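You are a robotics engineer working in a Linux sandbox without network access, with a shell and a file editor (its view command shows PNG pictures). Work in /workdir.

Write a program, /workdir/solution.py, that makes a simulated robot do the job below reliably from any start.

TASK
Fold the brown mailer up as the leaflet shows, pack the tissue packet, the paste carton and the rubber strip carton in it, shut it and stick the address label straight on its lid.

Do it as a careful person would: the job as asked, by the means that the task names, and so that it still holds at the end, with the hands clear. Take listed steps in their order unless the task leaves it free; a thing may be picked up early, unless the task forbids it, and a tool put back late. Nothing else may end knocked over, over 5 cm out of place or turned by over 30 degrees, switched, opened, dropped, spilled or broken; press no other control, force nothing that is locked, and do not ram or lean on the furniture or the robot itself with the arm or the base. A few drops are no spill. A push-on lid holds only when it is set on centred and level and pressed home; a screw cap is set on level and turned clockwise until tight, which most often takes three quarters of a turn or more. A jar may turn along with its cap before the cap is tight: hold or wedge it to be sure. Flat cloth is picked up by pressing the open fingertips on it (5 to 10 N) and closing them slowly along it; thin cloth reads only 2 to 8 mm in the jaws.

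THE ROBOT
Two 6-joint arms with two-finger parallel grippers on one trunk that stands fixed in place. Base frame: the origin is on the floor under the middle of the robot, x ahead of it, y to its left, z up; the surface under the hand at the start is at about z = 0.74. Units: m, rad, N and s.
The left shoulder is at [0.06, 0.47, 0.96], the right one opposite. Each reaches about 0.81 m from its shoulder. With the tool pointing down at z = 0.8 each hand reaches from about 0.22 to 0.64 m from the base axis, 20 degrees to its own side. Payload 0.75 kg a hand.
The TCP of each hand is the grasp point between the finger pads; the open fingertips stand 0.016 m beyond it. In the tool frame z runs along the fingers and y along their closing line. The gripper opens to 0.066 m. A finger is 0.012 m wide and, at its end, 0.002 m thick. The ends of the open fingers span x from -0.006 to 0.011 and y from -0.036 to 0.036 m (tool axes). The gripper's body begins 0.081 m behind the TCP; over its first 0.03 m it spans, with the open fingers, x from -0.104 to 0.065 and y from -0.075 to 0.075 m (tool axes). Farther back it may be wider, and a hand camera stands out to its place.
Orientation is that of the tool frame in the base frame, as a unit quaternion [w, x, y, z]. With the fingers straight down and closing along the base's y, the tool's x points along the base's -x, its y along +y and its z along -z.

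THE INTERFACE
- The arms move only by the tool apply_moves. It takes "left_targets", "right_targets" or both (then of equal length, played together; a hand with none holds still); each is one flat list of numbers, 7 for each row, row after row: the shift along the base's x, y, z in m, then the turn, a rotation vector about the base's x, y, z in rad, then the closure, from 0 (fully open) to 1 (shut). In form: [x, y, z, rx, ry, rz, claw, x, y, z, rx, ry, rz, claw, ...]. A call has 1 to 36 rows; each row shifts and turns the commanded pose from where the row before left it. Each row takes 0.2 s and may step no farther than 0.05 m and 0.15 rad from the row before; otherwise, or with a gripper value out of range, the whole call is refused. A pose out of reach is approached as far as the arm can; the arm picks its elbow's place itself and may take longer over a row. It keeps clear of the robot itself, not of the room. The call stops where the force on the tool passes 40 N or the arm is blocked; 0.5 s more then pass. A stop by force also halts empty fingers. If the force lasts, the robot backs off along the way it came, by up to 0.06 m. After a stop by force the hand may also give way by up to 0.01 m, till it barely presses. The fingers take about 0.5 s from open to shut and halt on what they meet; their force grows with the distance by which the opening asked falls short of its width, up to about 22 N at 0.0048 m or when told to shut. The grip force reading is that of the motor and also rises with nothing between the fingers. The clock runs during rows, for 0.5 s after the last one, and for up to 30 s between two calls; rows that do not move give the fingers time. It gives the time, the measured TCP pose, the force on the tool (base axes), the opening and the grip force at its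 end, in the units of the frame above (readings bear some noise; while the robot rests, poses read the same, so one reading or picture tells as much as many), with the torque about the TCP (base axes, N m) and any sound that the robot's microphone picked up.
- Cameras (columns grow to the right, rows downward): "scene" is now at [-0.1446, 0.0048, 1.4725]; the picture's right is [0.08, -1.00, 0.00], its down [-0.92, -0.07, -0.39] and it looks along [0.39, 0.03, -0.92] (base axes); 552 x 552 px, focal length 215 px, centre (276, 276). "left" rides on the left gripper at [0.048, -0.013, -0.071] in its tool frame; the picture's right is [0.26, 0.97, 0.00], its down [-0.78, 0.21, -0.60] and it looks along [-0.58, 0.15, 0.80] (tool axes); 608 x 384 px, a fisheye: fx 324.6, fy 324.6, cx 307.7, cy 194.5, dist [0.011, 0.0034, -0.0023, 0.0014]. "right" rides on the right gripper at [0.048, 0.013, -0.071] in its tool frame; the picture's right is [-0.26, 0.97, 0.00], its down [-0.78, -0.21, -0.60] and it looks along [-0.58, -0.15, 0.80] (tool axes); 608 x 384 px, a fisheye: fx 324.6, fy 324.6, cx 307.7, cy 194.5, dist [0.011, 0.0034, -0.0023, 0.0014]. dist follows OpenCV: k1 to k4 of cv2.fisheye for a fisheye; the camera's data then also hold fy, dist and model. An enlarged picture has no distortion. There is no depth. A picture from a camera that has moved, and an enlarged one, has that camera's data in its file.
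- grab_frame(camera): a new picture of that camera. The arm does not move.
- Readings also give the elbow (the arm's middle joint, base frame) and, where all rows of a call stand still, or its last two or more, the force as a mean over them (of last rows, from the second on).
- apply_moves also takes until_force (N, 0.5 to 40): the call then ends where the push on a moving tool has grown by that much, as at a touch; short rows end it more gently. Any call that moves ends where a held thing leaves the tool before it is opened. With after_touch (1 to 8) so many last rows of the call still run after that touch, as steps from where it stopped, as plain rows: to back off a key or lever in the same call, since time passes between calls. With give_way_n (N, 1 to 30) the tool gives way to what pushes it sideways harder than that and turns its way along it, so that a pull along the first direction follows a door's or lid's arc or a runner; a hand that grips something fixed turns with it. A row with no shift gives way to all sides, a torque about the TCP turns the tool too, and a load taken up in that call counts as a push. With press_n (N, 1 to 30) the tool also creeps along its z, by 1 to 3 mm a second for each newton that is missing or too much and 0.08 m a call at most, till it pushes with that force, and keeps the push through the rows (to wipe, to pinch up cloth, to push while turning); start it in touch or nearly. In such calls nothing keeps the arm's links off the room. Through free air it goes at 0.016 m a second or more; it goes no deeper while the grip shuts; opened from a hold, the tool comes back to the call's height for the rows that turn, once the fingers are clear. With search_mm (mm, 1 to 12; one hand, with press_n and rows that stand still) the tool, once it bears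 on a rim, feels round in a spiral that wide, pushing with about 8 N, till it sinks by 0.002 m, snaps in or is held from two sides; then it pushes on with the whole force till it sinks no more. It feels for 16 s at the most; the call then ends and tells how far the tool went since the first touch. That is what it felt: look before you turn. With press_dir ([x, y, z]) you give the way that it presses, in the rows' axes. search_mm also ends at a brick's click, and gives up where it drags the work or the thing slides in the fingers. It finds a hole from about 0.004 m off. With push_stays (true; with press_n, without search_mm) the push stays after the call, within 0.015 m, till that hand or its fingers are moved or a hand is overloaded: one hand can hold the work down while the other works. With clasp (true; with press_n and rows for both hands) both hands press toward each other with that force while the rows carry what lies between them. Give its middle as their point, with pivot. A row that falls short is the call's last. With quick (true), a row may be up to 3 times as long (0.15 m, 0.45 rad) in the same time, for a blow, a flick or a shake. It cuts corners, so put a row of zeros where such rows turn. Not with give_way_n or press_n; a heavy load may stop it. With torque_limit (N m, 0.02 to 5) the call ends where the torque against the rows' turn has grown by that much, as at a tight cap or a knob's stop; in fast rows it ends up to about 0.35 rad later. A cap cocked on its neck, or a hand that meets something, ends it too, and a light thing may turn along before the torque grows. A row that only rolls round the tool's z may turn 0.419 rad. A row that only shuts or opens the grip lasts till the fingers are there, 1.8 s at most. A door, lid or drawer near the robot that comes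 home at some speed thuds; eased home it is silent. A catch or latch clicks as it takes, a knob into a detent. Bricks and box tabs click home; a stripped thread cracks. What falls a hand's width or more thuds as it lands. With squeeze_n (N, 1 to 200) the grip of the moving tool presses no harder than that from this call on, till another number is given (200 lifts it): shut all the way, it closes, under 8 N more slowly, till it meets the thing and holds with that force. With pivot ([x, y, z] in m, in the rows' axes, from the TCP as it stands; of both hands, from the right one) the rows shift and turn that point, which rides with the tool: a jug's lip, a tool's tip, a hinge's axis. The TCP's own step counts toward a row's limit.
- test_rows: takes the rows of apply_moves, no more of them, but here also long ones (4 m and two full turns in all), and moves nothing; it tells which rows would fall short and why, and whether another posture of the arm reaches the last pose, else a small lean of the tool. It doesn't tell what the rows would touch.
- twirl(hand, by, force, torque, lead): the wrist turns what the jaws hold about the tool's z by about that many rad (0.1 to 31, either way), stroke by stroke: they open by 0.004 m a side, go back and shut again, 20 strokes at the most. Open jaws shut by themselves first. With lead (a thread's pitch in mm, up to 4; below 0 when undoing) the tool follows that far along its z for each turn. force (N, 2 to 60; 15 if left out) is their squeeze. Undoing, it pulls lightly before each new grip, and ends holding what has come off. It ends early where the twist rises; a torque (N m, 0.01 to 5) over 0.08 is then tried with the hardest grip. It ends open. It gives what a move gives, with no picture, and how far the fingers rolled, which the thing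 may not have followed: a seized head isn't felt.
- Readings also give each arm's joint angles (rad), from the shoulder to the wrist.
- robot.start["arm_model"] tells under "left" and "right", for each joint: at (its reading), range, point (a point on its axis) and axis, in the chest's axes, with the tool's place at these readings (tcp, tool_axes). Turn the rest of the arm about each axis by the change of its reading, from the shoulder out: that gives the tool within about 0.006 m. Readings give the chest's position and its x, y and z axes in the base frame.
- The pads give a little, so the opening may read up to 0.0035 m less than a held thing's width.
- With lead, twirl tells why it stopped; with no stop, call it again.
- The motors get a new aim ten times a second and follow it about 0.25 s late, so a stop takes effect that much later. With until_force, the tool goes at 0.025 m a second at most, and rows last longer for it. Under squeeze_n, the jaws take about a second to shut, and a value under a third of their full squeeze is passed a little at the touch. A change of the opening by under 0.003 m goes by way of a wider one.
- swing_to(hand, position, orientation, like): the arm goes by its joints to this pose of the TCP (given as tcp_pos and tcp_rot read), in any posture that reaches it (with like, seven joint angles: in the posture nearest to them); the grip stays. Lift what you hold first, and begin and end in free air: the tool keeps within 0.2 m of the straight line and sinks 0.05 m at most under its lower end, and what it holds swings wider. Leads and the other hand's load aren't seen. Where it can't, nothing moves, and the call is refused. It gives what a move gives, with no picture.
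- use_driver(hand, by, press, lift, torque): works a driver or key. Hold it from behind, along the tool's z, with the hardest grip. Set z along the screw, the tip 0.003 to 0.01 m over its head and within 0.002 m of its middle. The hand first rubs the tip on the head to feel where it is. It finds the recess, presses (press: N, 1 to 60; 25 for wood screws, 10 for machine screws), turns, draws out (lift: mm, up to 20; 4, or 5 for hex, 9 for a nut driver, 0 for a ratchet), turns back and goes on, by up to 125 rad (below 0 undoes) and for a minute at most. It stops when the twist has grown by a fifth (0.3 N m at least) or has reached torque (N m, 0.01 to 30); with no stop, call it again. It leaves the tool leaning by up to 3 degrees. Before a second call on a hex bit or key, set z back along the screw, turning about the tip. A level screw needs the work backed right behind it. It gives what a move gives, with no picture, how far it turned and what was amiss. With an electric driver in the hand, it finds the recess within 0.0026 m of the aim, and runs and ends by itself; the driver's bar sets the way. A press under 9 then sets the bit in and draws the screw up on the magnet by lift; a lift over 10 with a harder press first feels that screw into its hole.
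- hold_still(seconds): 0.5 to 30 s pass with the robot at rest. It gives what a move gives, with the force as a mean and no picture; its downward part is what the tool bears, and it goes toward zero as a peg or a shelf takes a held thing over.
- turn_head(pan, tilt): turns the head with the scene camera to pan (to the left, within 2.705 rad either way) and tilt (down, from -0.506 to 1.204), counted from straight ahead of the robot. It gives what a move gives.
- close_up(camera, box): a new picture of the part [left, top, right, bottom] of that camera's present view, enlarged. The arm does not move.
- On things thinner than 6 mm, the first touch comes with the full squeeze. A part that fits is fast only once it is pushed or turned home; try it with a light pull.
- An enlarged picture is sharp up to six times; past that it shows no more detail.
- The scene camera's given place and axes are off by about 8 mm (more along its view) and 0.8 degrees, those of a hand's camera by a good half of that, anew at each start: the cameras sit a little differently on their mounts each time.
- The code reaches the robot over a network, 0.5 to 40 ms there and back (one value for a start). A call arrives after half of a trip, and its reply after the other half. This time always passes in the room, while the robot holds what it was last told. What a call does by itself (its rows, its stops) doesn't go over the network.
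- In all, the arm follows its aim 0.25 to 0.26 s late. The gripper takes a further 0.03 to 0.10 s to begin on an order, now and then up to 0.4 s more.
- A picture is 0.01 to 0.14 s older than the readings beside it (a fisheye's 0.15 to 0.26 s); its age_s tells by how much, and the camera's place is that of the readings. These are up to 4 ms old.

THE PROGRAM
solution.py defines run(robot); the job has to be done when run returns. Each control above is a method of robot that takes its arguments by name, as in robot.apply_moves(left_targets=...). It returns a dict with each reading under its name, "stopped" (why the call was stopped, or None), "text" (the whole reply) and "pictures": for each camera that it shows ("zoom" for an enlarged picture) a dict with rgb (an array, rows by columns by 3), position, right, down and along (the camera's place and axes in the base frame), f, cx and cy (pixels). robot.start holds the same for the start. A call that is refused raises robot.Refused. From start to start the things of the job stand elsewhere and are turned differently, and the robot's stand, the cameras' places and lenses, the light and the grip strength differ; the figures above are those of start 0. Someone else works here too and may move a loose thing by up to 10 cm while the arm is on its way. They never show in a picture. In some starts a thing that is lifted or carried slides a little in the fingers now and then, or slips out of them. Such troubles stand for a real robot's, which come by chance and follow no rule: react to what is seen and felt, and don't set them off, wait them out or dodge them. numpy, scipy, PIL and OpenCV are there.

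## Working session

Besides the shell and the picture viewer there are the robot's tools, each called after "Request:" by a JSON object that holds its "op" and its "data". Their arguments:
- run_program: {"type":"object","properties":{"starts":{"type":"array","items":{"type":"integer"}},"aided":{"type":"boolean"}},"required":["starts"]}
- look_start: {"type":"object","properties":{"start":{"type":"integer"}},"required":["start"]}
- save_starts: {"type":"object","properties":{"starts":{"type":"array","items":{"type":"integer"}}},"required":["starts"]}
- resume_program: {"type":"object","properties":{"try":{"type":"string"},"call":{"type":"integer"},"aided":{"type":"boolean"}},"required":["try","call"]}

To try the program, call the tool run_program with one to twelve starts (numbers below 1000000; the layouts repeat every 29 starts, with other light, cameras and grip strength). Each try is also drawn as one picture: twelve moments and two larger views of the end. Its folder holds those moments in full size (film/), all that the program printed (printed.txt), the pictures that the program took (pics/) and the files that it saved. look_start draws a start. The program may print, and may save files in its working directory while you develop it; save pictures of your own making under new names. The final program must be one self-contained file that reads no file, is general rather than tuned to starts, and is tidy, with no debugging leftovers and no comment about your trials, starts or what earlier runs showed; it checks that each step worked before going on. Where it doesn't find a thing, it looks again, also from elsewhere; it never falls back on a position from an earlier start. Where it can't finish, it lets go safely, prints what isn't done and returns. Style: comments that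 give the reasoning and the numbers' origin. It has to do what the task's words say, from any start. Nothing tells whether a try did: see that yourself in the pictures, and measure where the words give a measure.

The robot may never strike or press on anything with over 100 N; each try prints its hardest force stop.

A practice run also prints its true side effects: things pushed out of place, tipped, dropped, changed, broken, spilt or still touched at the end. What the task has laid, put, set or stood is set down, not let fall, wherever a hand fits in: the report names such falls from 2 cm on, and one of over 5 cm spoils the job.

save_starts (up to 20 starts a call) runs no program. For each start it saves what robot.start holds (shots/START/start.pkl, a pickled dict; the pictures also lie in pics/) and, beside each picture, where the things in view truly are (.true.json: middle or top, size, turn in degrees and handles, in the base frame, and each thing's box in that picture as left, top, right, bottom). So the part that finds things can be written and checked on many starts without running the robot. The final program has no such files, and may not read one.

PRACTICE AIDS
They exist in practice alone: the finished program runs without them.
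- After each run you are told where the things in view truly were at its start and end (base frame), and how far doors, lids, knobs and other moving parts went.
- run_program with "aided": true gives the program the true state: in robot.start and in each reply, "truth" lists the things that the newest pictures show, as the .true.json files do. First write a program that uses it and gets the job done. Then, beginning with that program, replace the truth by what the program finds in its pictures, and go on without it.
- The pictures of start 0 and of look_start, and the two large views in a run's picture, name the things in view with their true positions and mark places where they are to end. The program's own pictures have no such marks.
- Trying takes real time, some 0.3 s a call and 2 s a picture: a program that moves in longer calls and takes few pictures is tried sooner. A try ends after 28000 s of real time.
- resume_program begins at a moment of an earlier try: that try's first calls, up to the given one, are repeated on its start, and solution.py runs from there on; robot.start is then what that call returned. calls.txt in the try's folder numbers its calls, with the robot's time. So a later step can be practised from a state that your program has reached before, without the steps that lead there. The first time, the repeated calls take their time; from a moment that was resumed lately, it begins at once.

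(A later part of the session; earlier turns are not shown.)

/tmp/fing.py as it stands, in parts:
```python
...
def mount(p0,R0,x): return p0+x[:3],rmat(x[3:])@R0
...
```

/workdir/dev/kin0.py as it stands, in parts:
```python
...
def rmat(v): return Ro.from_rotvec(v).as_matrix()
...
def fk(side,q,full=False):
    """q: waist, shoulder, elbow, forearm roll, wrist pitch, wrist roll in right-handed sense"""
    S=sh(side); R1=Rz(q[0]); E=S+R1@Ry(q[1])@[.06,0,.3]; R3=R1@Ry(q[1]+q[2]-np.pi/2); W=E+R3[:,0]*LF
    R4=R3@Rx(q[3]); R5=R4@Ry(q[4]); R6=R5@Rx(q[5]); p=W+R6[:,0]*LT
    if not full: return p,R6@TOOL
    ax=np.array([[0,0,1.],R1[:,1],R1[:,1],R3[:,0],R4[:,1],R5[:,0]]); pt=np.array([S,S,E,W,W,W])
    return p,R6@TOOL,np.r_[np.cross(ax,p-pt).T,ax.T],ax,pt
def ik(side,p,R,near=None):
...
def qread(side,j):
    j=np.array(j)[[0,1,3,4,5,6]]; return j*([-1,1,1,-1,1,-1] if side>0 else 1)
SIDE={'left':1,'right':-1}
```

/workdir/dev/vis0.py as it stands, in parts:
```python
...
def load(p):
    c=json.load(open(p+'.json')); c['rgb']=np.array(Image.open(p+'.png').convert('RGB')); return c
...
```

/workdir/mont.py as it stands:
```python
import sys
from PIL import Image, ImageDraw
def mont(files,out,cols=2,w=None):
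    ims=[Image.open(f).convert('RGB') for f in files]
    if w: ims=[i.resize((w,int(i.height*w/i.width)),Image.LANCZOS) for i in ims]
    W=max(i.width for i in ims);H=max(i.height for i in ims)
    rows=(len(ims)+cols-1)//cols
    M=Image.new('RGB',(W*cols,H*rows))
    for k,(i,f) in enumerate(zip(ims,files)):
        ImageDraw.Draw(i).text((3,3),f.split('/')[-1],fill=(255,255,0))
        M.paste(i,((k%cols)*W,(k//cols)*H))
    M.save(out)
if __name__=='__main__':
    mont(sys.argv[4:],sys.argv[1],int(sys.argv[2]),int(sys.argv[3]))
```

```bash
cd /workdir; mkdir -p src; cat > src/a_motion.py <<'E'
import numpy as np
import cv2
from scipy.ndimage import map_coordinates
from scipy.optimize import least_squares
from scipy.spatial.transform import Rotation

MM = 1e-3
rad = np.radians
EX, EY, EZ = np.eye(3)


class Failed(Exception):
    """A step that could not be done; the text says which."""


def Rx(a):
    c, s = np.cos(a), np.sin(a)
    return np.array([[1, 0, 0], [0, c, -s], [0, s, c]])


def Ry(a):
    c, s = np.cos(a), np.sin(a)
    return np.array([[c, 0, s], [0, 1, 0], [-s, 0, c]])


def Rz(a):
    c, s = np.cos(a), np.sin(a)
    return np.array([[c, -s, 0], [s, c, 0], [0, 0, 1]])


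def rotvec(R):
    return Rotation.from_matrix(R).as_rotvec()


def turn(v):
    return cv2.Rodrigues(np.asarray(v, float))[0]


def unit(v):
    v = np.asarray(v, float)
    return v / np.linalg.norm(v)


def wrap(a):
    return (a + np.pi) % (2 * np.pi) - np.pi


def aim(z, y):
    """Tool axes with the fingers along z, closing along y as nearly as can be."""
    z = unit(z)
    y = unit(np.asarray(y, float) - z * np.dot(y, z))
    return np.column_stack([np.cross(y, z), y, z])


# ---------------------------------------------------------------- the arms

DOWN = np.diag([-1.0, 1.0, -1.0])
# Link lengths, from robot.start["arm_model"].
UPPER, UPPER_LEAN, FORE, HAND = np.hypot(0.06, 0.3), np.arctan2(0.06, 0.3), 0.2997, 0.1997
WRIST_TO_TOOL = np.array([[0, 0, 1.0], [0, 1, 0], [-1, 0, 0]])
JOINT_LOW = np.array([-3.0, -1.78, 0.30, -3.0, -1.80, -3.0])
JOINT_HIGH = np.array([3.0, 1.19, 3.05, 3.0, 2.17, 3.0])
OPENING = 0.066
# Middle of the shut fingers' end, in tool axes. All hand paths are paths of this point.
TIP = np.array([3.5, 0, 16]) * MM
# Servo stiffness (N m/rad) and the torque readings at which a joint starts to turn forward or
# back, measured by slow sweeps. Between the two the joint sticks: 20 mm of dead way in height.
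STIFFNESS = np.array([120.0, 150, 280, 45, 75, 25])
TORQUE_FORWARD = np.array([-0.35, -2.0, -1.5, -0.09, -0.34, -0.04])
TORQUE_BACK = np.array([0.35, 3.5, 1.8, 0.09, 0.34, 0.04])
ROW_TIME = 0.2


def shoulder(side):
    return np.array([0.06, 0.47 * side, 0.96])


def forward(side, q):
    """TCP, tool axes, and the axis and a point of each joint."""
    S = shoulder(side)
    R1 = Rz(q[0])
    E = S + R1 @ Ry(q[1]) @ [0.06, 0, 0.3]
    R3 = R1 @ Ry(q[1] + q[2] - np.pi / 2)
    W = E + R3[:, 0] * FORE
    R4 = R3 @ Rx(q[3])
    R5 = R4 @ Ry(q[4])
    R6 = R5 @ Rx(q[5])
    axes = np.array([EZ, R1[:, 1], R1[:, 1], R3[:, 0], R4[:, 1], R5[:, 0]])
    return W + R6[:, 0] * HAND, R6 @ WRIST_TO_TOOL, axes, np.array([S, S, E, W, W, W])


def inverse(side, tcp, R, near=None):
    """Joint angles for a TCP pose, on the wrist's branch nearest to `near`; None out of reach."""
    w = tcp - R[:, 2] * HAND - shoulder(side)
    d = np.linalg.norm(w)
    if not 0.05 < d < UPPER + FORE:
        return None
    q1 = np.arctan2(w[1], w[0])
    q2 = (np.arctan2(np.hypot(w[0], w[1]), w[2]) - UPPER_LEAN
          - np.arccos((UPPER**2 + d * d - FORE**2) / (2 * UPPER * d)))
    q3 = np.pi + UPPER_LEAN - np.arccos((UPPER**2 + FORE**2 - d * d) / (2 * UPPER * FORE))
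    M = (Rz(q1) @ Ry(q2 + q3 - np.pi / 2)).T @ R @ WRIST_TO_TOOL.T
    q4, q5, q6 = np.arctan2(M[1, 0], -M[2, 0]), np.arccos(np.clip(M[0, 0], -1, 1)), np.arctan2(M[0, 1], M[0, 2])
    q = np.array([q1, q2, q3, q4, q5, q6])
    if near is None:
        return q
    flipped = np.array([q1, q2, q3, q4 + np.pi, -q5, q6 + np.pi])
    return min((near + wrap(q - near), near + wrap(flipped - near)), key=lambda v: abs(v - near).sum())


class Arm:
    """One arm: its readings, their calibration, and the pose it was last sent to."""

    def __init__(self, name, reply):
        self.name, self.side = name, 1 if name == "left" else -1
        self.offset = np.zeros(6)      # true joint angles less the read ones
        self.sense = np.zeros(6)       # way each joint last turned, -1 to 1
        self.mount = None              # the camera's true place and axes in the tool frame
        self.read(reply)
        self.gap = min(self.width, OPENING)
        self.let_be()

    def read(self, reply):
        get = lambda key: np.array(reply[f"{self.name}_{key}"], float)
        q = get("joint angles")[[0, 1, 3, 4, 5, 6]] * ([-1, 1, 1, -1, 1, -1] if self.side > 0 else 1)
        # The TCP is read finer than the joints, so it refines the three large joints.
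        tcp, _, axes, points = forward(self.side, q)
        q[:3] += np.linalg.lstsq(np.cross(axes[:3], tcp - points[:3]).T, get("tcp_pos") - tcp, rcond=0.1)[0]
        self.q, self.width = q, float(get("width"))
        force = get("mean force" if f"{self.name}_mean force" in reply else "wrist_force")
        # The force reading stands for the large joints' torques, the moment for the wrist's.
        self.torque = np.r_[np.cross(axes[:3], points[3] - points[:3]) @ force, axes[3:] @ get("moment")]
        self.force = force

    def pose(self):
        """Where the fingertip truly is, and the tool's axes."""
        tcp, R = forward(self.side, self.q + self.offset)[:2]
        return tcp + R @ TIP, R

    def let_be(self):
        """Take the present pose as the goal, which ends any push."""
        self.goal, self.goal_axes = self.pose()
        self.goal_q = self.q.copy()

    def joints(self, tip, R, near=None):
        """Readings that put the fingertip at this pose; None if the arm can't take them."""
        q = inverse(self.side, tip - R @ TIP, R, None if near is None else near + self.offset)
        if q is None:
            return None
        q = q - self.offset
        return q if np.all(q > JOINT_LOW) and np.all(q < JOINT_HIGH) else None

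    def error(self):
        """From the fingertip to its goal; against a thing this is the push, about 1 N a mm."""
        return self.goal - self.pose()[0]

    def rows(self, path):
        """Rows for apply_moves that take the true fingertip along (tip, axes, gap) steps.

        Each joint is aimed past its goal by the wind-up that its friction needs. Where the aim
        stands now follows from the torque readings, so nothing drifts, even after a stop.
        """
        tcp, R = forward(self.side, self.q - self.torque / STIFFNESS)[:2]
        rows = []
        for tip, axes, gap in path:
            q = self.joints(tip, axes, self.goal_q)
            if q is None:
                raise Failed(f"the {self.name} hand can't reach {np.round(tip, 3)}")
            self.sense = np.clip(self.sense + (q - self.goal_q) / 0.001, -1, 1)
            friction = (TORQUE_FORWARD * (1 + self.sense) + TORQUE_BACK * (1 - self.sense)) / 2
            tcp2, R2 = forward(self.side, q - friction / STIFFNESS)[:2]
            # A row's limits are 0.05 m and 0.15 rad; what is over goes into the next row.
            shift, spin = tcp2 - tcp, rotvec(R2 @ R.T)
            shift *= min(1, 0.049 / max(np.linalg.norm(shift), 1e-9))
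            spin *= min(1, 0.148 / max(np.linalg.norm(spin), 1e-9))
            tcp, R = tcp + shift, turn(spin) @ R
            rows += [*shift, *spin, float(np.clip(1 - gap / OPENING, 0, 1))]
            self.goal, self.goal_axes, self.goal_q, self.gap = np.array(tip), axes, q, gap
        return [float(v) for v in rows]


class Path(list):
    """Steps of one row each, built on from an arm's goal."""

    def __init__(self, arm):
        super().__init__()
        self.arm, self.end = arm, (arm.goal, arm.goal_axes, arm.gap)

    def to(self, tip=None, axes=None, gap=None, speed=0.12, steps=None):
        p0, R0, g0 = self.end
        p1 = p0 if tip is None else np.asarray(tip, float)
        spin = np.zeros(3) if axes is None else rotvec(axes @ R0.T)
        g1 = g0 if gap is None else gap
        n = steps or int(max(1, np.ceil(np.linalg.norm(p1 - p0) / (speed * ROW_TIME)),
                             np.ceil(np.linalg.norm(spin) / min(0.11, speed)), np.ceil(abs(g1 - g0) / 0.02)))
        for k in np.arange(1, n + 1) / n:
            self.append((p0 + (p1 - p0) * k, turn(spin * k) @ R0, g0 + (g1 - g0) * k))
        self.end = self[-1]
        return self

    def by(self, shift, **how):
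        return self.to(self.end[0] + shift, **how)

    def wait(self, steps):
        self.extend([self.end] * steps)
        return self


class Rig:
    """The robot's calls, with both arms kept up to date."""

    def __init__(self, robot):
        self.robot = robot
        self.left, self.right = Arm("left", robot.start), Arm("right", robot.start)
        self.arms = (self.left, self.right)
        self.stopped = None

    def take(self, reply):
        for arm in self.arms:
            arm.read(reply)
        self.stopped = reply["stopped"]

    def play(self, *paths, **options):
        """Run paths side by side. False if the robot stopped on the way."""
        n = max(len(p) for p in paths)
        for path in paths:
            path.wait(n - len(path))
        # 33 rows and three still ones, which let the arm come to rest and give a mean force.
        for k in range(0, n, 33):
            targets = {}
            for path in paths:
                rows = path.arm.rows(path[k:k + 33])
                targets[path.arm.name + "_targets"] = rows + [0, 0, 0, 0, 0, 0, rows[-1]] * 3
            self.take(self.robot.apply_moves(**targets, **options))
            if self.stopped:
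                for path in paths:
                    path.arm.let_be()
                return False
        return True

    def settle(self, *arms, within=0.7 * MM):
        """In free air, take out what is left between the fingertips and their goals."""
        for _ in range(4):
            off = [arm for arm in arms if np.linalg.norm(arm.error()) > within]
            if not off:
                break
            for arm in off:
                arm.sense = np.clip((arm.goal_q - arm.q) / 0.0007, -1, 1)
            self.play(*[Path(arm).wait(1) for arm in off])

    def go(self, *paths, **how):
        """Run paths that end in free air, and settle there."""
        done = self.play(*paths)
        if done:
            self.settle(*[p.arm for p in paths], **how)
        return done

    def picture(self, camera, box=None):
        if box is None:
            return View(self.robot.grab_frame(camera=camera)["pictures"][camera])
        return View(self.robot.close_up(camera=camera, box=[int(v) for v in box])["pictures"]["zoom"])
E
cat > src/b_vision.py <<'E'


# ---------------------------------------------------------------- pictures

class View:
    """A picture with its camera's place and axes (columns: right, down, along)."""

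    def __init__(self, data):
        self.rgb = np.asarray(data["rgb"])
        self.place = np.array(data["position"], float)
        self.axes = Rotation.from_matrix(np.array([data["right"], data["down"], data["along"]]).T).as_matrix()
        self.f = np.array([data["f"], data.get("fy", data["f"])])
        self.centre = np.array([data["cx"], data["cy"]]) - 0.5
        self.dist = data.get("dist")
        self.size = np.array(self.rgb.shape[1::-1])
        self.smooth = cv2.GaussianBlur(self.rgb.astype(np.float32), (0, 0), 0.7)

    def project(self, points, nudge=None):
        """Pixels of points; `nudge` shifts and turns the camera first."""
        place, axes = self.place, self.axes
        if nudge is not None:
            place, axes = place + nudge[:3], turn(nudge[3:6]) @ axes
        P = (points - place) @ axes
        if self.dist is None:
            scale = 1 / np.maximum(P[..., 2], 1e-3)
        else:
            r = np.maximum(np.hypot(P[..., 0], P[..., 1]), 1e-9)
            angle = np.arctan2(r, P[..., 2])
            scale = angle * np.polyval([*self.dist[::-1], 1], angle**2) / r
        return P[..., :2] * scale[..., None] * self.f + self.centre

    def shift(self, nudge):
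        self.place, self.axes = self.place + nudge[:3], turn(nudge[3:6]) @ self.axes

    def holds(self, pixels):
        return np.all((pixels > 1) & (pixels < self.size - 2), axis=-1)

    def colours(self, pixels):
        at = [pixels[..., 1], pixels[..., 0]]
        return np.stack([map_coordinates(self.smooth[..., c], at, order=1, mode="nearest") for c in range(3)], -1)

    def find_edges(self, points, along, inner, reach, strength):
        """Seek each model edge point up to `reach` pixels across its edge.

        `inner` holds points on the thing's side of the edge. strength(far in, in, out, far out)
        rates a place by the colours beside it. Gives: found, pixel, outward normal.
        """
        at = self.project(points)
        tangent = self.project(points + along * 1e-4) - at
        normal = tangent[:, ::-1] * [1, -1] / np.maximum(np.linalg.norm(tangent, axis=1), 1e-9)[:, None]
        normal *= np.sign(np.sum((at - self.project(inner)) * normal, axis=1))[:, None]
        s = np.arange(-reach - 2.5, reach + 2.6, 0.5)
        line = at[:, None] + normal[:, None] * s[:, None]
        c = self.colours(line)
        score = strength(c[:, :-10], c[:, 4:-6], c[:, 6:-4], c[:, 10:]) * self.holds(line[:, 5:-5])
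        k = np.clip(score.argmax(1), 1, score.shape[1] - 2)
        a, b, d = (score[np.arange(len(k)), k + j] for j in (-1, 0, 1))
        peak = s[5:-5][k] + 0.5 * np.clip(0.5 * (a - d) / np.minimum(a - 2 * b + d, -1e-6), -1, 1)
        return b > 6, at + normal * peak[:, None], normal


def redness(c):
    """About 0.12 on card and on the wooden table, -0.15 on the green mat, under any of the lights."""
    return (c[..., 0] - c[..., 1]) / (c[..., 0] + c[..., 1] + 30)


def card_on_mat(far_in, inside, outside, far_out):
    return (inside[..., 0] - outside[..., 0]) * (redness(far_in) > 0.04) * (redness(far_out) < -0.04)


def dark_on_light(far_in, inside, outside, far_out):
    return (outside.max(-1) - inside.max(-1)) * (far_in.max(-1) < 0.6 * far_out.max(-1)) * (far_out.max(-1) > 90)


def robust_fit(residuals, spread, scale, start=None, pull=None):
    """Gauss-Newton with outliers damped beyond `scale` and a prior of this spread about `pull`.

    Gives the unknowns, the residuals, and the information matrix of the data alone.
    """
    spread = np.asarray(spread, float)
    x = np.zeros(len(spread)) if start is None else np.array(start, float)
    pull = np.zeros(len(spread)) if pull is None else pull
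    for _ in range(4):
        r = residuals(x)
        J = np.column_stack([(residuals(x + d) - r) / 1e-6 for d in np.eye(len(x)) * 1e-6])
        JW = J.T / (1 + (r / scale) ** 2)
        x = x - np.linalg.solve(JW @ J + np.diag(spread**-2), JW @ r + (x - pull) / spread**2)
    return x, residuals(x), JW @ J


def fit_camera(view, points, along, inner, strength, reaches, spread):
    """Move the view's camera until the model's edges lie on the picture's.

    Gives the number of edge points that agree within a pixel, and the information matrix.
    """
    moved = np.zeros(6)
    for reach in reaches:
        found, at, normal = view.find_edges(points, along, inner, reach, strength)
        if found.sum() < 12:
            return 0, None
        across = lambda x: np.sum((view.project(points[found], x) - at[found]) * normal[found], axis=1)
        x, r, information = robust_fit(across, spread, max(0.7, reach / 4), pull=-moved)
        view.shift(x)
        moved += x
    return int(np.sum(abs(r) < 1)), information


# ---------------------------------------------------------------- the flat blank

MAT_Z = 0.749
CARD = 2.6     # mm
# Left half of the blank's outline in mm from the floor panel's middle, measured in rectified
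# pictures, in pieces that run with the card on their right. The last two are the slot's sides.
OUTLINE = [
    [(-102.9, 90), (-102, 108), (-87.3, 133.1), (-54.2, 133.1)],
    [(-48.8, 128), (-48.8, 151)],
    [(-44.8, 153), (-41.8, 213.7), (-10, 213.7)],
    [(10, 213.7), (41.8, 213.7), (44.8, 153)],
    [(48.8, 151), (48.8, 128)],
    [(54.2, 133.1), (87.3, 133.1), (102, 108), (102.9, 90)],
    [(110, 92), (115.5, 103), (122, 110.9), (131, 119.3), (147.2, 130.7), (173.2, 130.7), (190.3, 82)],
    [(197, 77.4), (226, 77.4)],
    [(-11, 84.3), (11, 84.3)],
    [(11, 88.9), (-11, 88.9)]]


class Frame:
    """A frame that lies on the mat; its own coordinates are in mm, z up from the mat."""

    def __init__(self, x, y, yaw=0.0):
        self.origin, self.yaw, self.axes = np.array([x, y, MAT_Z]), yaw, Rz(yaw)

    def __call__(self, *xyz):
        local = np.asarray(xyz[0] if len(xyz) == 1 else xyz, float)
        return self.origin + local @ self.axes.T * MM

    def local(self, points):
        return (points - self.origin) @ self.axes / MM


def outline_edges(frame):
    """Points every 3 mm on the flat blank's upper edge, their tangents, and points just inside."""
    rows = []
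    for piece in OUTLINE:
        for a, b in zip(np.array(piece), np.array(piece[1:])):
            length, t = np.linalg.norm(b - a), unit(b - a)
            for s in np.linspace(2.5, length - 2.5, max(1, int((length - 4) / 3))):
                p = a + t * s
                rows.append([[*p, CARD], [*(p + t), CARD], [p[0] + t[1], p[1] - t[0], CARD]])
    rows = frame(np.concatenate([rows, np.array(rows) * [1, -1, 1]]))
    return rows[:, 0], (rows[:, 1] - rows[:, 0]) / MM, rows[:, 2]


def outline_match(view, frame, margin, nudges):
    """For each nudge of the camera, how much card lies inside the outline and mat outside it."""
    points, _, inner = (v[::3] for v in outline_edges(frame))
    red = redness(view.smooth)
    kind = (red > 0.04) * 1.0 - (red < -0.04)
    scores = []
    for nudge in nudges:
        total = 0
        for sign in (1, -1):
            at = view.project(points + (inner - points) * margin * sign, nudge)
            at = at[view.holds(at)].round().astype(int)
            total += sign * kind[at[:, 1], at[:, 0]].sum()
        scores.append(total)
    return np.array(scores)


def finger_edges(gap):
    """Points on the outlines of both fingers as their camera sees them, in tool axes.

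    The tip's corners and the edges' slopes were triangulated from pictures at several openings.
    """
    rows = []
    for s in (1, -1):
        y = gap / 2
        for start, way, lengths in (((8.4 * MM, y, 16 * MM), (-1, 0, 0), np.linspace(1.5, 8.3, 8)),
                                    ((-1.4 * MM, y, 16 * MM), (-0.356, 0.098, -1), np.linspace(2, 35, 16)),
                                    ((8.4 * MM, y + 2 * MM, 16 * MM), (0.203, 0.429, -1), np.linspace(2, 30, 16))):
            for length in lengths * MM:
                rows.append(np.array([start + np.array(way) * length, unit(way), (2 * MM, y + 4 * MM, -5 * MM)]) * [1, s, 1])
    return tuple(np.array(rows).transpose(1, 0, 2))
E
cat > src/c_calib.py <<'E'


# ---------------------------------------------------------------- calibration

def nominal_mount(side):
    """The hand camera's given place and axes in the tool frame."""
    axes = [[0.2562 * side, 0.9666, 0], [-0.776, 0.2054 * side, -0.5964], [-0.5765, 0.1531 * side, 0.8027]]
    return np.array([48.2, -12.75 * side, -71.4]) * MM, Rotation.from_matrix(np.array(axes).T).as_matrix()


def camera_pose(arm, q):
    tcp, R = forward(arm.side, q)[:2]
    return tcp + R @ arm.mount[0], R @ arm.mount[1]


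class Cell(Rig):
    """The robot with its cameras and joints calibrated against the blank."""

    def __init__(self, robot):
        super().__init__(robot)
        self.head = None       # the scene camera's calibrated place and axes
        self.head_view = None
        self.blank = None      # where the blank lay at first
        self.box = None        # where the mailer's floor is now

    def hand_view(self, arm, box=None):
        view = self.picture(arm.name)
        view.place, view.axes = camera_pose(arm, arm.q + arm.offset)
        return view

    def scene_view(self, points):
        """An enlarged picture from the head that takes in these points."""
        at = self.head_view.project(np.asarray(points))
        half = np.clip(np.ptp(at, axis=0).max() / 2 + 2, 46, 275)     # 46: sixfold, the sharpest
        middle = np.clip((at.min(0) + at.max(0)) / 2, half, self.head_view.size - half)
        view = self.picture("scene", [*(middle - half), *(middle + half)])
        if self.head is not None:
            view.place, view.axes = self.head
        return view

    def aside(self, *arms):
        """Hands up and out to their own sides, where they hide nothing from the head."""
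        paths = []
        for arm in arms or self.arms:
            path = Path(arm)
            path.by(EZ * max(0.0, 0.9 - arm.goal[2]))
            paths.append(path.to([0.27, 0.43 * arm.side, 0.97], Rx(rad(-15 * arm.side)) @ DOWN, speed=0.16))
        self.play(*paths)

    def find_blank(self):
        """The blank's place as the uncalibrated head camera has it."""
        self.take(self.robot.turn_head(pan=0.0, tilt=0.95))
        self.head_view = self.picture("scene")
        frame = Frame(0.33, 0)
        for reach_x, reach_y, step, margin in ((0.2, 0.25, 0.008, 8), (0.012, 0.012, 0.002, 3)):
            view = self.scene_view([frame(-110 - reach_x / MM, 220 + reach_y / MM, 0),
                                    frame(255 + reach_x / MM, -220 - reach_y / MM, 0),
                                    frame(-110 - reach_x / MM, -220 - reach_y / MM, 0)])
            shifts = np.array([[x, y, 0, 0, 0, 0] for x in np.arange(-reach_x, reach_x, step)
                               for y in np.arange(-reach_y, reach_y, step)])
            best = shifts[outline_match(view, frame, margin, shifts).argmax()]
            frame = Frame(*(frame.origin - best[:3])[:2])
        place, axes = view.place, view.axes
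        agree, _ = fit_camera(view, *outline_edges(frame), card_on_mat, (16, 10, 6, 3, 2),
                              [0.03, 0.03, 0.008, 0.015, 0.015, 0.2])
        if agree < 90:
            raise Failed("the flat mailer wasn't found")
        # Carry the fitted blank back into the frame of the camera's given pose.
        back = axes @ view.axes.T
        origin = place + back @ (frame.origin - view.place)
        self.blank = Frame(origin[0], origin[1], np.arctan2(back[1, 0], back[0, 0]))

    def calibrate_mount(self, arm):
        """Find the hand camera's place on the hand from the outline of its open fingers."""
        view = self.picture(arm.name)
        view.place, view.axes = nominal_mount(arm.side)
        agree, _ = fit_camera(view, *finger_edges(arm.width), dark_on_light, (45, 35, 25, 15, 8, 4, 3),
                              [0.015] * 3 + [0.012] * 3)
        if agree >= 55:
            arm.mount = view.place, view.axes
        return agree >= 55

    def sight_blank(self, arm, first):
        """Joint readings, the hand camera's pose as the blank's outline gives it, and its certainty."""
        view = self.hand_view(arm)
        if first:
            # The wrist's roll may be read 6 degrees off: search before fitting.
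            tcp, R = forward(arm.side, arm.q + arm.offset)[:2]
            nudges = np.array([[*(tcp + turn(R[:, 2] * a) @ (view.place - tcp) - view.place + [x, y, 0]), *(R[:, 2] * a)]
                               for a in np.arange(-0.16, 0.17, 0.04) for x in np.arange(-0.035, 0.036, 0.007)
                               for y in np.arange(-0.035, 0.036, 0.007)])
            view.shift(nudges[outline_match(view, self.blank, 6, nudges).argmax()])
        agree, information = fit_camera(view, *outline_edges(self.blank), card_on_mat, (24, 16, 10, 6, 3, 3),
                                        [0.03] * 3 + [0.1] * 3)
        return (arm.q.copy(), view.place, view.axes, information) if agree >= 70 else None

    def solve_offsets(self, sights):
        """Joint offsets of both arms and the blank's true place that best explain the sights."""
        blank, terms = self.blank, []
        for k, arm in enumerate(self.arms):
            for q, place, axes, information in sights[arm.name]:
                # The picture's own doubt (0.4 px), and some 1.5 to 3 mrad of play in each joint.
                _, _, ax, at = forward(arm.side, q)
                J = np.r_[np.cross(ax, place - at).T, ax.T] * [0.001, 0.001, 0.001, 0.003, 0.003, 0.003]
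                doubt = 0.16 * np.linalg.inv(information + np.eye(6)) + J @ J.T
                terms.append((k, arm, q, place, axes, np.linalg.cholesky(np.linalg.inv(doubt)).T))

        def misfit(x):
            out = []
            for k, arm, q, place, axes, weight in terms:
                p, R = camera_pose(arm, q + x[6 * k:6 * k + 6])
                seen = blank.origin + [x[12], x[13], 0] + Rz(x[14]) @ (place - blank.origin)
                out.append(weight @ np.r_[seen - p, rotvec(Rz(x[14]) @ axes @ R.T)])
            return np.concatenate(out)

        x, r, _ = robust_fit(misfit, [0.01, 0.02, 0.02, 0.04, 0.04, 0.08] * 2 + [0.015, 0.015, 0.02], 3)
        return x, r

    def calibrate(self):
        """Look at the blank from working postures, and learn the arms' and cameras' errors from it."""
        self.aside()
        self.find_blank()
        sights = {arm.name: [] for arm in self.arms}
        # Tip (x, y, z in mm, y to the hand's own side), lean outward, lean forward, roll (degrees).
        postures = [(10, 130, 130, 25, 0, 0), (30, 115, 80, 30, 10, 30), (20, 110, 70, 45, 0, -30),
                    (10, 120, 60, 30, -20, 70), (40, 110, 60, 35, 15, -75), (110, 110, 70, 35, -20, 0),
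                    (-10, 125, 60, 15, 10, 10), (80, 120, 80, 50, -10, 45)]
        for x, y, z, out, ahead, roll in postures:
            paths = []
            for arm in self.arms:
                tip = self.blank(x, y * arm.side, z)
                for more in range(0, 40, 5):
                    axes = Rx(rad(-(out + more) * arm.side)) @ Ry(rad(ahead)) @ Rz(rad(roll * arm.side)) @ DOWN
                    q = arm.joints(tip, axes)
                    if q is not None and q[2] > 0.55:
                        paths.append(Path(arm).to(tip, axes, OPENING, speed=0.15))
                        break
            self.play(*paths)
            for arm in self.arms:
                if arm.mount is None and not self.calibrate_mount(arm):
                    continue
                sight = self.sight_blank(arm, first=not sights[arm.name])
                if sight:
                    sights[arm.name].append(sight)
            if any(sights.values()):
                found, misfit = self.solve_offsets(sights)
                for k, arm in enumerate(self.arms):
                    arm.offset = found[6 * k:6 * k + 6]
                    arm.let_be()
        if min(len(s) for s in sights.values()) < 4:
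            raise Failed("the hand cameras couldn't be calibrated on the mailer")
        self.sights, self.misfit = sights, misfit
        self.blank = self.box = Frame(*(self.blank.origin[:2] + found[12:14]), self.blank.yaw + found[14])
        self.aside()
        self.calibrate_head()

    def calibrate_head(self):
        view = self.scene_view(self.blank([[-110, 220, 0], [-110, -220, 0], [255, 0, 0]]))
        shifts = np.array([[x, y, 0, 0, 0, 0] for x in np.arange(-0.04, 0.04, 0.003) for y in np.arange(-0.04, 0.04, 0.003)])
        view.shift(shifts[outline_match(view, self.blank, 4, shifts).argmax()])
        agree, _ = fit_camera(view, *outline_edges(self.blank), card_on_mat, (16, 10, 6, 3, 2), [0.04] * 3 + [0.06] * 3)
        if agree < 90:
            raise Failed("the head camera couldn't be calibrated on the mailer")
        self.head = self.head_view.place, self.head_view.axes = view.place, view.axes
E
cat > dev/harness.py <<'E'
"""Dev only: call counting, checkpoints for resume_program, truth printing."""
import pickle, glob, os, time
from PIL import Image
np.set_printoptions(precision=1, suppress=True, linewidth=200)
class Counted:
    def __init__(s, robot, n=0):
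        s._r=robot; s.n=n; s.start=robot.start; s.Refused=robot.Refused; s.truth={}; s.t=0; s.note(robot.start)
    def note(s,r):
        for t in r.get('truth',[]) or []: s.truth[t['name']]=dict(t,n=s.n)
        s.t=r.get('t',s.t)
    def __getattr__(s,k):
        f=getattr(s._r,k)
        def g(**kw):
            r=f(**kw); s.n+=1; s.note(r)
            if r.get('stopped'): print('   STOP call',s.n,r['stopped'][:110])
            return r
        return g
def ckpt(c,name):
    c.take(c.robot.hold_still(seconds=0.5))
    rb=c.robot; c.robot=None
    pickle.dump((rb.n,{k:(v if not isinstance(v,(Arm,tuple)) or k=='head' else None) for k,v in c.__dict__.items() if k not in('left','right','arms')},c.left.__dict__,c.right.__dict__),open(f'ck_{name}.pkl','wb')) if False else None
    import io
    class P(pickle.Pickler):
        def reducer_override(s,o):
            if isinstance(o,type) and globals().get(o.__name__) is o and o.__module__==Arm.__module__: return eval,("__import__('builtins')._G[%r]"%o.__name__,)
            return NotImplemented
    with open(f'ck_{name}.pkl','wb') as f: P(f).dump((rb.n,c))
    c.robot=rb; print(f'CKPT {name} call {rb.n} t={rb.t}')
def restore(robot,run,name,cls=None):
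    import builtins; builtins._G=globals()
    n,c=pickle.load(open(glob.glob(f'/workdir/runs/{run}*/ck_{name}.pkl')[0],'rb'))
    if cls: c.__class__=cls
    c.robot=Counted(robot,n); c.take(robot.start); return c
SHORT={'front wall':'F','back wall':'B','lid':'Lid','tuck flap':'Tk','left front ear':'lfe','right front ear':'rfe','left back ear':'lbe','right back ear':'rbe','left outer wall':'lo','left wall top':'lt','left inner wall':'li','right outer wall':'ro','right wall top':'rt','right inner wall':'ri','left lid wing':'lw','right lid wing':'rw'}
def state(c):
    T=c.robot.truth; out=[]
    for k,v in SHORT.items():
        t=T.get('brown mailer '+k)
        if t and t['n']>=c.robot.n-1 and abs(t['now'])>0.5: out.append(f"{v}={t['now']:.0f}")
    m=T.get('brown mailer')
    if m: out.append('box%s yaw%.0f tilt%s'%(c.blank.local(np.array(m['centre'])).round(0),m['yaw']+90,m['tilt']))
    return ' '.join(out)
def show(c,tag,hands=(),save=True):
    v=c.scene_view(c.box([[-110,160,0],[-110,-160,0],[130,0,150]])); k=len(glob.glob('s_*.png'))
    Image.fromarray(v.rgb).save(f's_{k:02d}_{tag}.png')
    print(tag,'|',state(c),'|',' '.join('%s tip%s err%s w%.1f'%(a.name[0],c.box.local(a.pose()[0]),a.error()/MM,a.width/MM) for a in c.arms if a.goal[2]<0.96))
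    for a in hands: Image.fromarray(c.picture(a.name).rgb).save(f's_{k:02d}_{tag}_{a.name[0]}.png')
    return v
def sync_truth(c):
    c.picture('scene'); m=c.robot.truth['brown mailer']; c.box=Frame(*(np.array(m['centre'][:2])+c.truth_off),rad(m['yaw']+90))
E
cat > build.sh <<'E'
#!/bin/bash
# ./build.sh [dev script]  -> solution.py
cd /workdir
if [ -n "$1" ]; then cat src/*.py dev/harness.py "$1" > solution.py; else cat src/*.py > solution.py; fi
python3 -m py_compile solution.py
E
chmod +x build.sh
cat > last.sh <<'E'
#!/bin/bash
# montage of the last run's s_*.png (optional: glob, cols, width)
cd /workdir; rm -f my/a.png; R=${R:-$(ls -d runs/* | tail -1)}; python3 mont.py my/a.png ${2:-4} ${3:-350} $(eval ls $R/s_${1:-*}.png)
E
chmod +x last.sh
cat > dev/e1.py <<'E'
def run(robot):
    c=Cell(Counted(robot)); t0=time.time()
    c.calibrate()
    print('time',time.time()-t0,[ (a.offset*1e3,(a.mount[0]-nominal_mount(a.side)[0])*1e3,len(c.sights[a.name])) for a in c.arms],c.blank.origin*1e3,np.degrees(c.blank.yaw),'misfit',c.misfit.reshape(-1,6).std(0))
    c.truth_off=c.blank.origin[:2]-c.robot.truth['brown mailer']['centre'][:2]; print(c.truth_off*1e3)
    ckpt(c,'cal')
    R=c.right; L=c.left
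    for a in c.arms:
        for x,y,out,roll in((0,40,30,0),(100,60,40,60),(0,180,45,90)):
            ax=Rx(rad(-out*a.side))@Rz(rad(-roll*a.side))@DOWN
            c.play(Path(a).to(c.box(x,y*a.side,40),ax,0).to(c.box(x,y*a.side,12),speed=0.04)); e0=a.error()/MM; n=c.robot.n
            c.settle(a); print(a.name,e0,a.error()/MM,c.robot.n-n)
            c.play(Path(a).by([0,0,-0.012],speed=0.02)); print('   touch',c.box.local(a.pose()[0]),a.error()/MM,a.force)
            c.play(Path(a).by([0,0,0.04]))
        c.aside(a)
    for k,(roll,gap) in enumerate(((0,0),(90,0),(0,0.066))):
        d=unit(c.head[0]-[0.3,-0.05,1.0]); z=np.array([0,1.,0]); y=np.cross(d,z)
        ax=aim(z,-y)@Rz(rad(roll))
        c.play(Path(R).to([0.3,-0.05,1.0],aim([0.3,1,-1],[-1,0,0]),gap).to([0.3,0.0,1.0],ax))
        v=c.scene_view([[0.3,0.02,1.0],[0.3,-0.25,1.0]]); Image.fromarray(v.rgb).save(f's_{k}.png')
        pickle.dump((v.__dict__,R.pose()),open(f'g{k}.pkl','wb'))
E
./build.sh dev/e1.py
```

```text
(no output)
```

Request:
{"op": "run_program", "data": {"starts": [13], "aided": true}}

```text
start 13: the program crashed; ended at 141 s after 81 calls; force stops 0; side effects: none; picture: runs/007_start13/film.png
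truly, at the start (base frame, m): brown mailer middle [0.341, -0.026, 0.75], turned -90.0 degrees; tissue packet middle [0.413, 0.273, 0.757], turned 120.0 degrees; brown mailer inside top [0.345, -0.026, 0.752], turned -90.0 degrees; paste carton middle [0.302, 0.379, 0.758], turned -155.0 degrees; rubber strip carton middle [0.531, 0.151, 0.757], turned -98.0 degrees; address label middle [0.411, -0.346, 0.824], turned -90.0 degrees; brown mailer right outer wall middle [0.34, -0.148, 0.75], turned to 0.0 degrees (shut 90.0, open 0.0); brown mailer right back ear middle [0.415, -0.137, 0.75], turned to 0.0 degrees (shut 90.0, open 0.0); brown mailer right wall top middle [0.339, -0.181, 0.75], turned to -0.0 degrees (shut 90.0, open 0.0); brown mailer right front ear middle [0.265, -0.136, 0.75], turned to -0.0 degrees (shut 90.0, open 0.0); brown mailer back wall middle [0.417, -0.026, 0.75], turned to -0.0 degrees (shut 90.0, open 0.0); brown mailer front wall middle [0.264, -0.025, 0.75], turned to 0.0 degrees (shut 90.0, open 0.0); packing board middle [0.413, -0.026, 0.744], turned -90.0 degrees; brown mailer right inner wall middle [0.339, -0.212, 0.75], turned to -0.0 degrees (shut 90.0, open 0.0); brown mailer left inner wall middle [0.342, 0.16, 0.75], turned to -0.0 degrees (shut 90.0, open 0.0); brown mailer left wall top middle [0.342, 0.129, 0.75], turned to -0.0 degrees (shut 90.0, open 0.0)
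truly, at the end (base frame, m): brown mailer middle [0.341, -0.026, 0.751], turned -90.0 degrees; tissue packet middle [0.413, 0.273, 0.757], turned 120.0 degrees; brown mailer inside top [0.345, -0.026, 0.752], turned -90.0 degrees; paste carton middle [0.302, 0.379, 0.758], turned -155.0 degrees; rubber strip carton middle [0.531, 0.151, 0.757], turned -98.0 degrees; address label middle [0.411, -0.346, 0.824], turned -90.0 degrees; brown mailer front wall middle [0.265, -0.025, 0.751], turned to 0.0 degrees (shut 90.0, open 0.0); brown mailer left front ear middle [0.267, 0.085, 0.75], turned to -0.0 degrees (shut 90.0, open 0.0); brown mailer left outer wall middle [0.342, 0.097, 0.751], turned to 0.0 degrees (shut 90.0, open 0.0); brown mailer back wall middle [0.418, -0.026, 0.751], turned to -0.0 degrees (shut 90.0, open 0.0); brown mailer right front ear middle [0.265, -0.136, 0.751], turned to 0.0 degrees (shut 90.0, open 0.0); packing board middle [0.413, -0.026, 0.744], turned -90.0 degrees; brown mailer right outer wall middle [0.34, -0.148, 0.751], turned to -0.0 degrees (shut 90.0, open 0.0); brown mailer left wall top middle [0.342, 0.129, 0.751], turned to -0.0 degrees (shut 90.0, open 0.0); brown mailer left back ear middle [0.417, 0.084, 0.751], turned to 0.1 degrees (shut 90.0, open 0.0); brown mailer right back ear middle [0.415, -0.137, 0.751], turned to 0.1 degrees (shut 90.0, open 0.0)
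truly, parts that move: brown mailer right outer wall turns from 90 (shut) to 0 (open) degrees: 0 at the start, 0 to 0 on the way, -0 at the end; brown mailer right back ear turns from 90 (shut) to 0 (open) degrees: 0 at the start, 0 to 0.1 on the way, 0.1 at the end; brown mailer right wall top turns from 90 (shut) to 0 (open) degrees: -0 at the start, -0.1 to -0 on the way, -0.1 at the end; brown mailer right front ear turns from 90 (shut) to 0 (open) degrees: -0 at the start, -0 to -0 on the way, 0 at the end; brown mailer back wall turns from 90 (shut) to 0 (open) degrees: -0 at the start, -0 to -0 on the way, -0 at the end; brown mailer front wall turns from 90 (shut) to 0 (open) degrees: 0 at the start, 0 to 0 on the way, 0 at the end; brown mailer right inner wall turns from 90 (shut) to 0 (open) degrees: -0 at the start, -0 to 0.2 on the way, 0.2 at the end; brown mailer left inner wall turns from 90 (shut) to 0 (open) degrees: -0 at the start, -0 to 0.1 on the way, 0 at the end
time 54.08342409133911 [(array([ -3.7,   3.4,  -7.5, -36.1, -40.6, -53.2]), array([ 1.8,  3.4, -0.4]), 7), (array([ -9.8,   2.9,  -2.1, -14.2,  12. , -97.7]), array([-3.2, -2. , -1.2]), 8)] [344.2 -31.1 749. ] -1.0488285667757176 misfit [2.1 1.5 1.7 0.7 1.2 0.5]
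[ 3.2 -5.1]
CKPT cal call 34 t=41.1
left [ 4.8 -4.   8.9] [ 0.6 -1.4  1.5] 4
   touch [-0.2 39.3  1.5] [ 0.2  0.7 -1.5] [-6.9  8.7  6.9]
left [2.9 1.4 1.6] [ 1.4 -0.1  2.4] 4
   touch [100.6  58.5   5.3] [-0.6  1.5 -5.3] [-12.1  11.1  11.5]
left [-2.5  1.6 -8.5] [-0.5 -0.5  1.1] 4
   touch [  3.8 178.    6.4] [-3.8  2.1 -6.4] [-7.2  4.4 12.6]
right [2.2 3.9 7.1] [0.2 0.5 0.8] 4
   touch [  2.8 -39.9   3.3] [-2.8 -0.  -3.3] [-4.3 -6.3  7.8]
right [ 1.9 -1.1 -0. ] [ 0.7 -0.2  1.8] 4
   touch [100.4 -58.2   5.6] [-0.4 -1.8 -5.6] [-11.2  -8.9  13.1]
right [-1.  -0.4 -6.6] [ 0.6  0.8 -1.1] 4
   touch [   2.8 -174.2    6.5] [-2.9 -5.7 -6.5] [-6.2 -3.2 16.7]
Traceback (most recent call last):
  File "solution.py", line 677, in run
    c.play(Path(R).to([0.3,-0.05,1.0],aim([0.3,1,-1],[-1,0,0]),gap).to([0.3,0.0,1.0],ax))
    ~~~~~~^^^^^^^^^^^^^^^^^^^^^^^^^^^^^^^^^^^^^^^^^^^^^^^^^^^^^^^^^^^^^^^^^^^^^^^^^^^^^^^
  File "solution.py", line 232, in play
    rows = path.arm.rows(path[k:k + 33])
  File "solution.py", line 168, in rows
    raise Failed(f"the {self.name} hand can't reach {np.round(tip, 3)}")
<run_path>.Failed: the right hand can't reach [ 0.3 -0.   1. ]
```

```bash
cd /workdir; cat > /tmp/t.py <<'E'
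import sys,pickle; sys.path.insert(0,'dev')
from kin0 import *
import kin0; kin0.LF=0.2997
from scipy.optimize import least_squares
np.set_printoptions(precision=2,suppress=True,linewidth=200)
for run in('005_start13','005_start21'):
  c,log=pickle.load(open(f'runs/{run}/log.pkl','rb'))
  for h,s in SIDE.items():
    L=[e for e in log if e['h']==h]
    Q=np.array([qread(s,e['r'][h+'_joint angles']) for e in L])
    F=np.array([e['r'][h+'_mean force'] for e in L]); M=np.array([e['r'][h+'_moment'] for e in L])
    FK=[fk(s,q,True) for q in Q]
    tau=np.c_[np.array([np.cross(f[3][:3],f[4][3]-f[4][:3])@Fi for f,Fi in zip(FK,F)]),np.array([f[2][3:].T@Mi for f,Mi in zip(FK,M)])[:,3:]]
    def G(f):
        ax,pt=f[3],f[4]; g=np.array([0,0,-9.81]); ms=[(0.8,pt[1]+(pt[2]-pt[1])*0.7,2),(0.73,pt[2]+(pt[3]-pt[2])*0.55,4),(0.75,pt[3]+f[1][:,2]*0.095-f[1][:,0]*0.019,6)]
        return np.array([sum(m*np.cross(p-pt[j],g)@ax[j] for m,p,n in ms if j<n) for j in range(6)])
    Gs=np.array([G(f) for f in FK])
    def lagf(x): return np.array([ik(s,e['p']+x[:3]+e['R']@x[18:21],e['R']@rmat(x[3:6]),q)-q for e,q in zip(L,Q)])
    def res(x): return np.r_[(lagf(x)+tau*x[6:12]+Gs*x[12:18]+x[21:27]).ravel(),x*0.02]
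    o=least_squares(res,np.zeros(27),loss='soft_l1',f_scale=0.002,x_scale=0.01)
    r=o.fun[:-27].reshape(-1,6)
    print(run,h,'off',o.x[:6]*1000,'tool',o.x[18:21]*1e3,'const',o.x[21:]*1e3,'\n 1/k',o.x[6:12]*1000,'g',o.x[12:18]*1000,'res',r.std(0)*1000)
    if run.endswith('13') and s<0:
        for k in range(len(L)): print(k,Q[k].round(2),(r[k]*1000).round(0),((np.array(L[k]['r'][h+'_tcp_pos'])-L[k]['p'])*1e3).round(0)) if k%2==0 else 0
E
python3 /tmp/t.py
```

```text
005_start13 left off [ -0.06   0.39   5.65  15.45 -15.08   0.54] tool [-0.59 -0.88 -0.57] const [ -1.59  -2.18 -23.09   2.57  -0.14   0.54] 
 1/k [ 4.9   8.68  3.91 16.13  9.38 -4.68] g [-0.    3.16  7.69 18.91 -0.98 56.57] res [2.65 3.46 6.85 4.9  4.61 5.99]
005_start13 right off [  3.24  -0.63   9.3  -16.72 -12.54   0.49] tool [-0.69 -1.36 -1.95] const [  5.45 -15.95 -14.18  -0.32  -1.3    0.49] 
 1/k [ 8.06  8.28  3.45 26.87 11.45  0.74] g [-0.    4.52  6.71  1.08  9.79 81.23] res [3.12 3.5  3.9  4.93 3.62 7.68]
0 [ 0.56 -0.09  1.94  0.    1.31  0.56] [-10.  -2.  -7.   2.  -1. -20.] [-1.  0.  1.]
2 [ 0.89  0.65  1.31 -0.    1.12  2.07] [ 1. -4. -1. -1. -1.  4.] [-0. -3.  6.]
4 [ 0.89  0.66  1.28 -0.    1.13  2.07] [ 0.  0. -1. -0. -1.  3.] [-2. -3.  5.]
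6 [ 0.97  0.63  1.38 -0.18  1.06  2.4 ] [ 1.  0. -3.  4.  4. -1.] [ -3.  -6. -15.]
8 [0.88 0.62 1.4  0.35 0.99 1.82] [-6. -8.  2.  2.  2. -0.] [-3. -1.  6.]
10 [ 0.87  0.64  1.39 -0.02  0.94  1.01] [-3. -4.  0.  1.  2. -1.] [-0. -3.  3.]
12 [ 0.87  0.63  1.4  -0.02  0.96  1.01] [ -2.   6.  -1.   2.   1. -10.] [-5. -4. -9.]
14 [ 0.89  0.38  2.08  1.81  0.33 -1.56] [-4. -2. -0. -2.  3.  0.] [ -1.  -4. -10.]
16 [0.73 0.48 1.55 0.47 1.14 1.94] [ 1. -2. -3. -3.  8.  1.] [-2. -2.  6.]
18 [ 0.84  0.51  1.63  0.03  0.85 -0.65] [-0. -1.  5. -2. -8. -1.] [-2. -4. -9.]
20 [ 0.83  0.51  1.61  0.03  0.85 -0.66] [ 1.  2.  7. -1. -9. -4.] [-2. -2. -0.]
22 [0.65 0.37 1.78 0.61 1.03 1.04] [-2. -1.  0. -4.  1. -2.] [-2. -2. -5.]
24 [0.86 0.5  1.61 0.08 0.92 0.74] [-0. -1.  2. -5.  2.  2.] [ -2.  -5. -10.]
26 [0.93 0.48 1.56 0.15 0.73 0.46] [-4. -4.  5.  2. -2. -2.] [-2. -6. -9.]
28 [0.92 0.48 1.56 0.16 0.74 0.44] [-3. -0.  2.  1.  2. -8.] [ -3.  -3. -12.]
30 [0.79 0.24 1.92 0.24 0.83 0.88] [-1. -1.  6. -4.  0.  6.] [ 0. -2. -3.]
32 [0.96 0.41 1.7  0.15 0.64 0.5 ] [-2.  1. -1.  2.  3.  5.] [-1. -4.  6.]
34 [ 0.84  0.36  1.8   0.46  0.57 -1.08] [ 4.  3. -1.  1. -1.  0.] [-1. -4. -9.]
36 [ 0.83  0.34  1.82  0.46  0.57 -1.09] [ 2.  5. -1. -3.  2.  6.] [ -1.  -5. -10.]
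38 [0.78 0.87 0.96 0.44 1.46 1.74] [ 6.  1.  3. -5.  1.  3.] [ 1. -3.  5.]
40 [0.87 0.4  1.69 0.21 0.84 1.88] [ 8. -8.  9. -2. -3.  8.] [ 1. -3.  6.]
42 [ 0.67  0.6   1.58  0.89  0.8  -0.16] [ 3.  1. -1.  5. -2.  1.] [-0. -4.  7.]
44 [ 0.67  0.61  1.6   0.9   0.79 -0.17] [ 0.  3. -4.  6. -0.  0.] [-0. -5. -3.]
46 [ 0.57  0.35  2.02  1.49  0.49 -1.3 ] [ -0.   2.   2.  25.  -0. -22.] [-1. -3. -7.]
48 [0.88 0.4  1.64 0.   1.09 0.87] [ 3.  0. -0.  1. -4.  9.] [ 1. -5.  8.]
50 [0.88 0.4  1.64 0.   1.09 0.87] [ 3.  2.  0. -3. -3.  2.] [ 1. -4.  8.]
005_start21 left off [ -1.74   0.24   7.22  13.7  -14.41   2.65] tool [-0.12 -1.3   0.99] const [ 4.23 -2.28  4.7   2.45  2.37  2.65] 
 1/k [ 7.27  8.34  4.27 15.98 14.22 10.15] g [ 0.    3.41 -1.25 10.41 -2.87  8.88] res [2.06 3.64 6.69 2.79 3.82 4.52]
005_start21 right off [  2.72  -0.62  12.7  -21.07 -13.23   0.17] tool [-0.43 -0.89 -0.47] const [ 3.13 -8.04  9.32  0.83 -3.01  0.17] 
 1/k [ 8.29  8.09  3.94 36.33 13.39 -6.79] g [-0.    3.74 -0.83  5.82 10.46 14.75] res [2.99 3.58 4.4  3.56 4.22 6.1 ]
```

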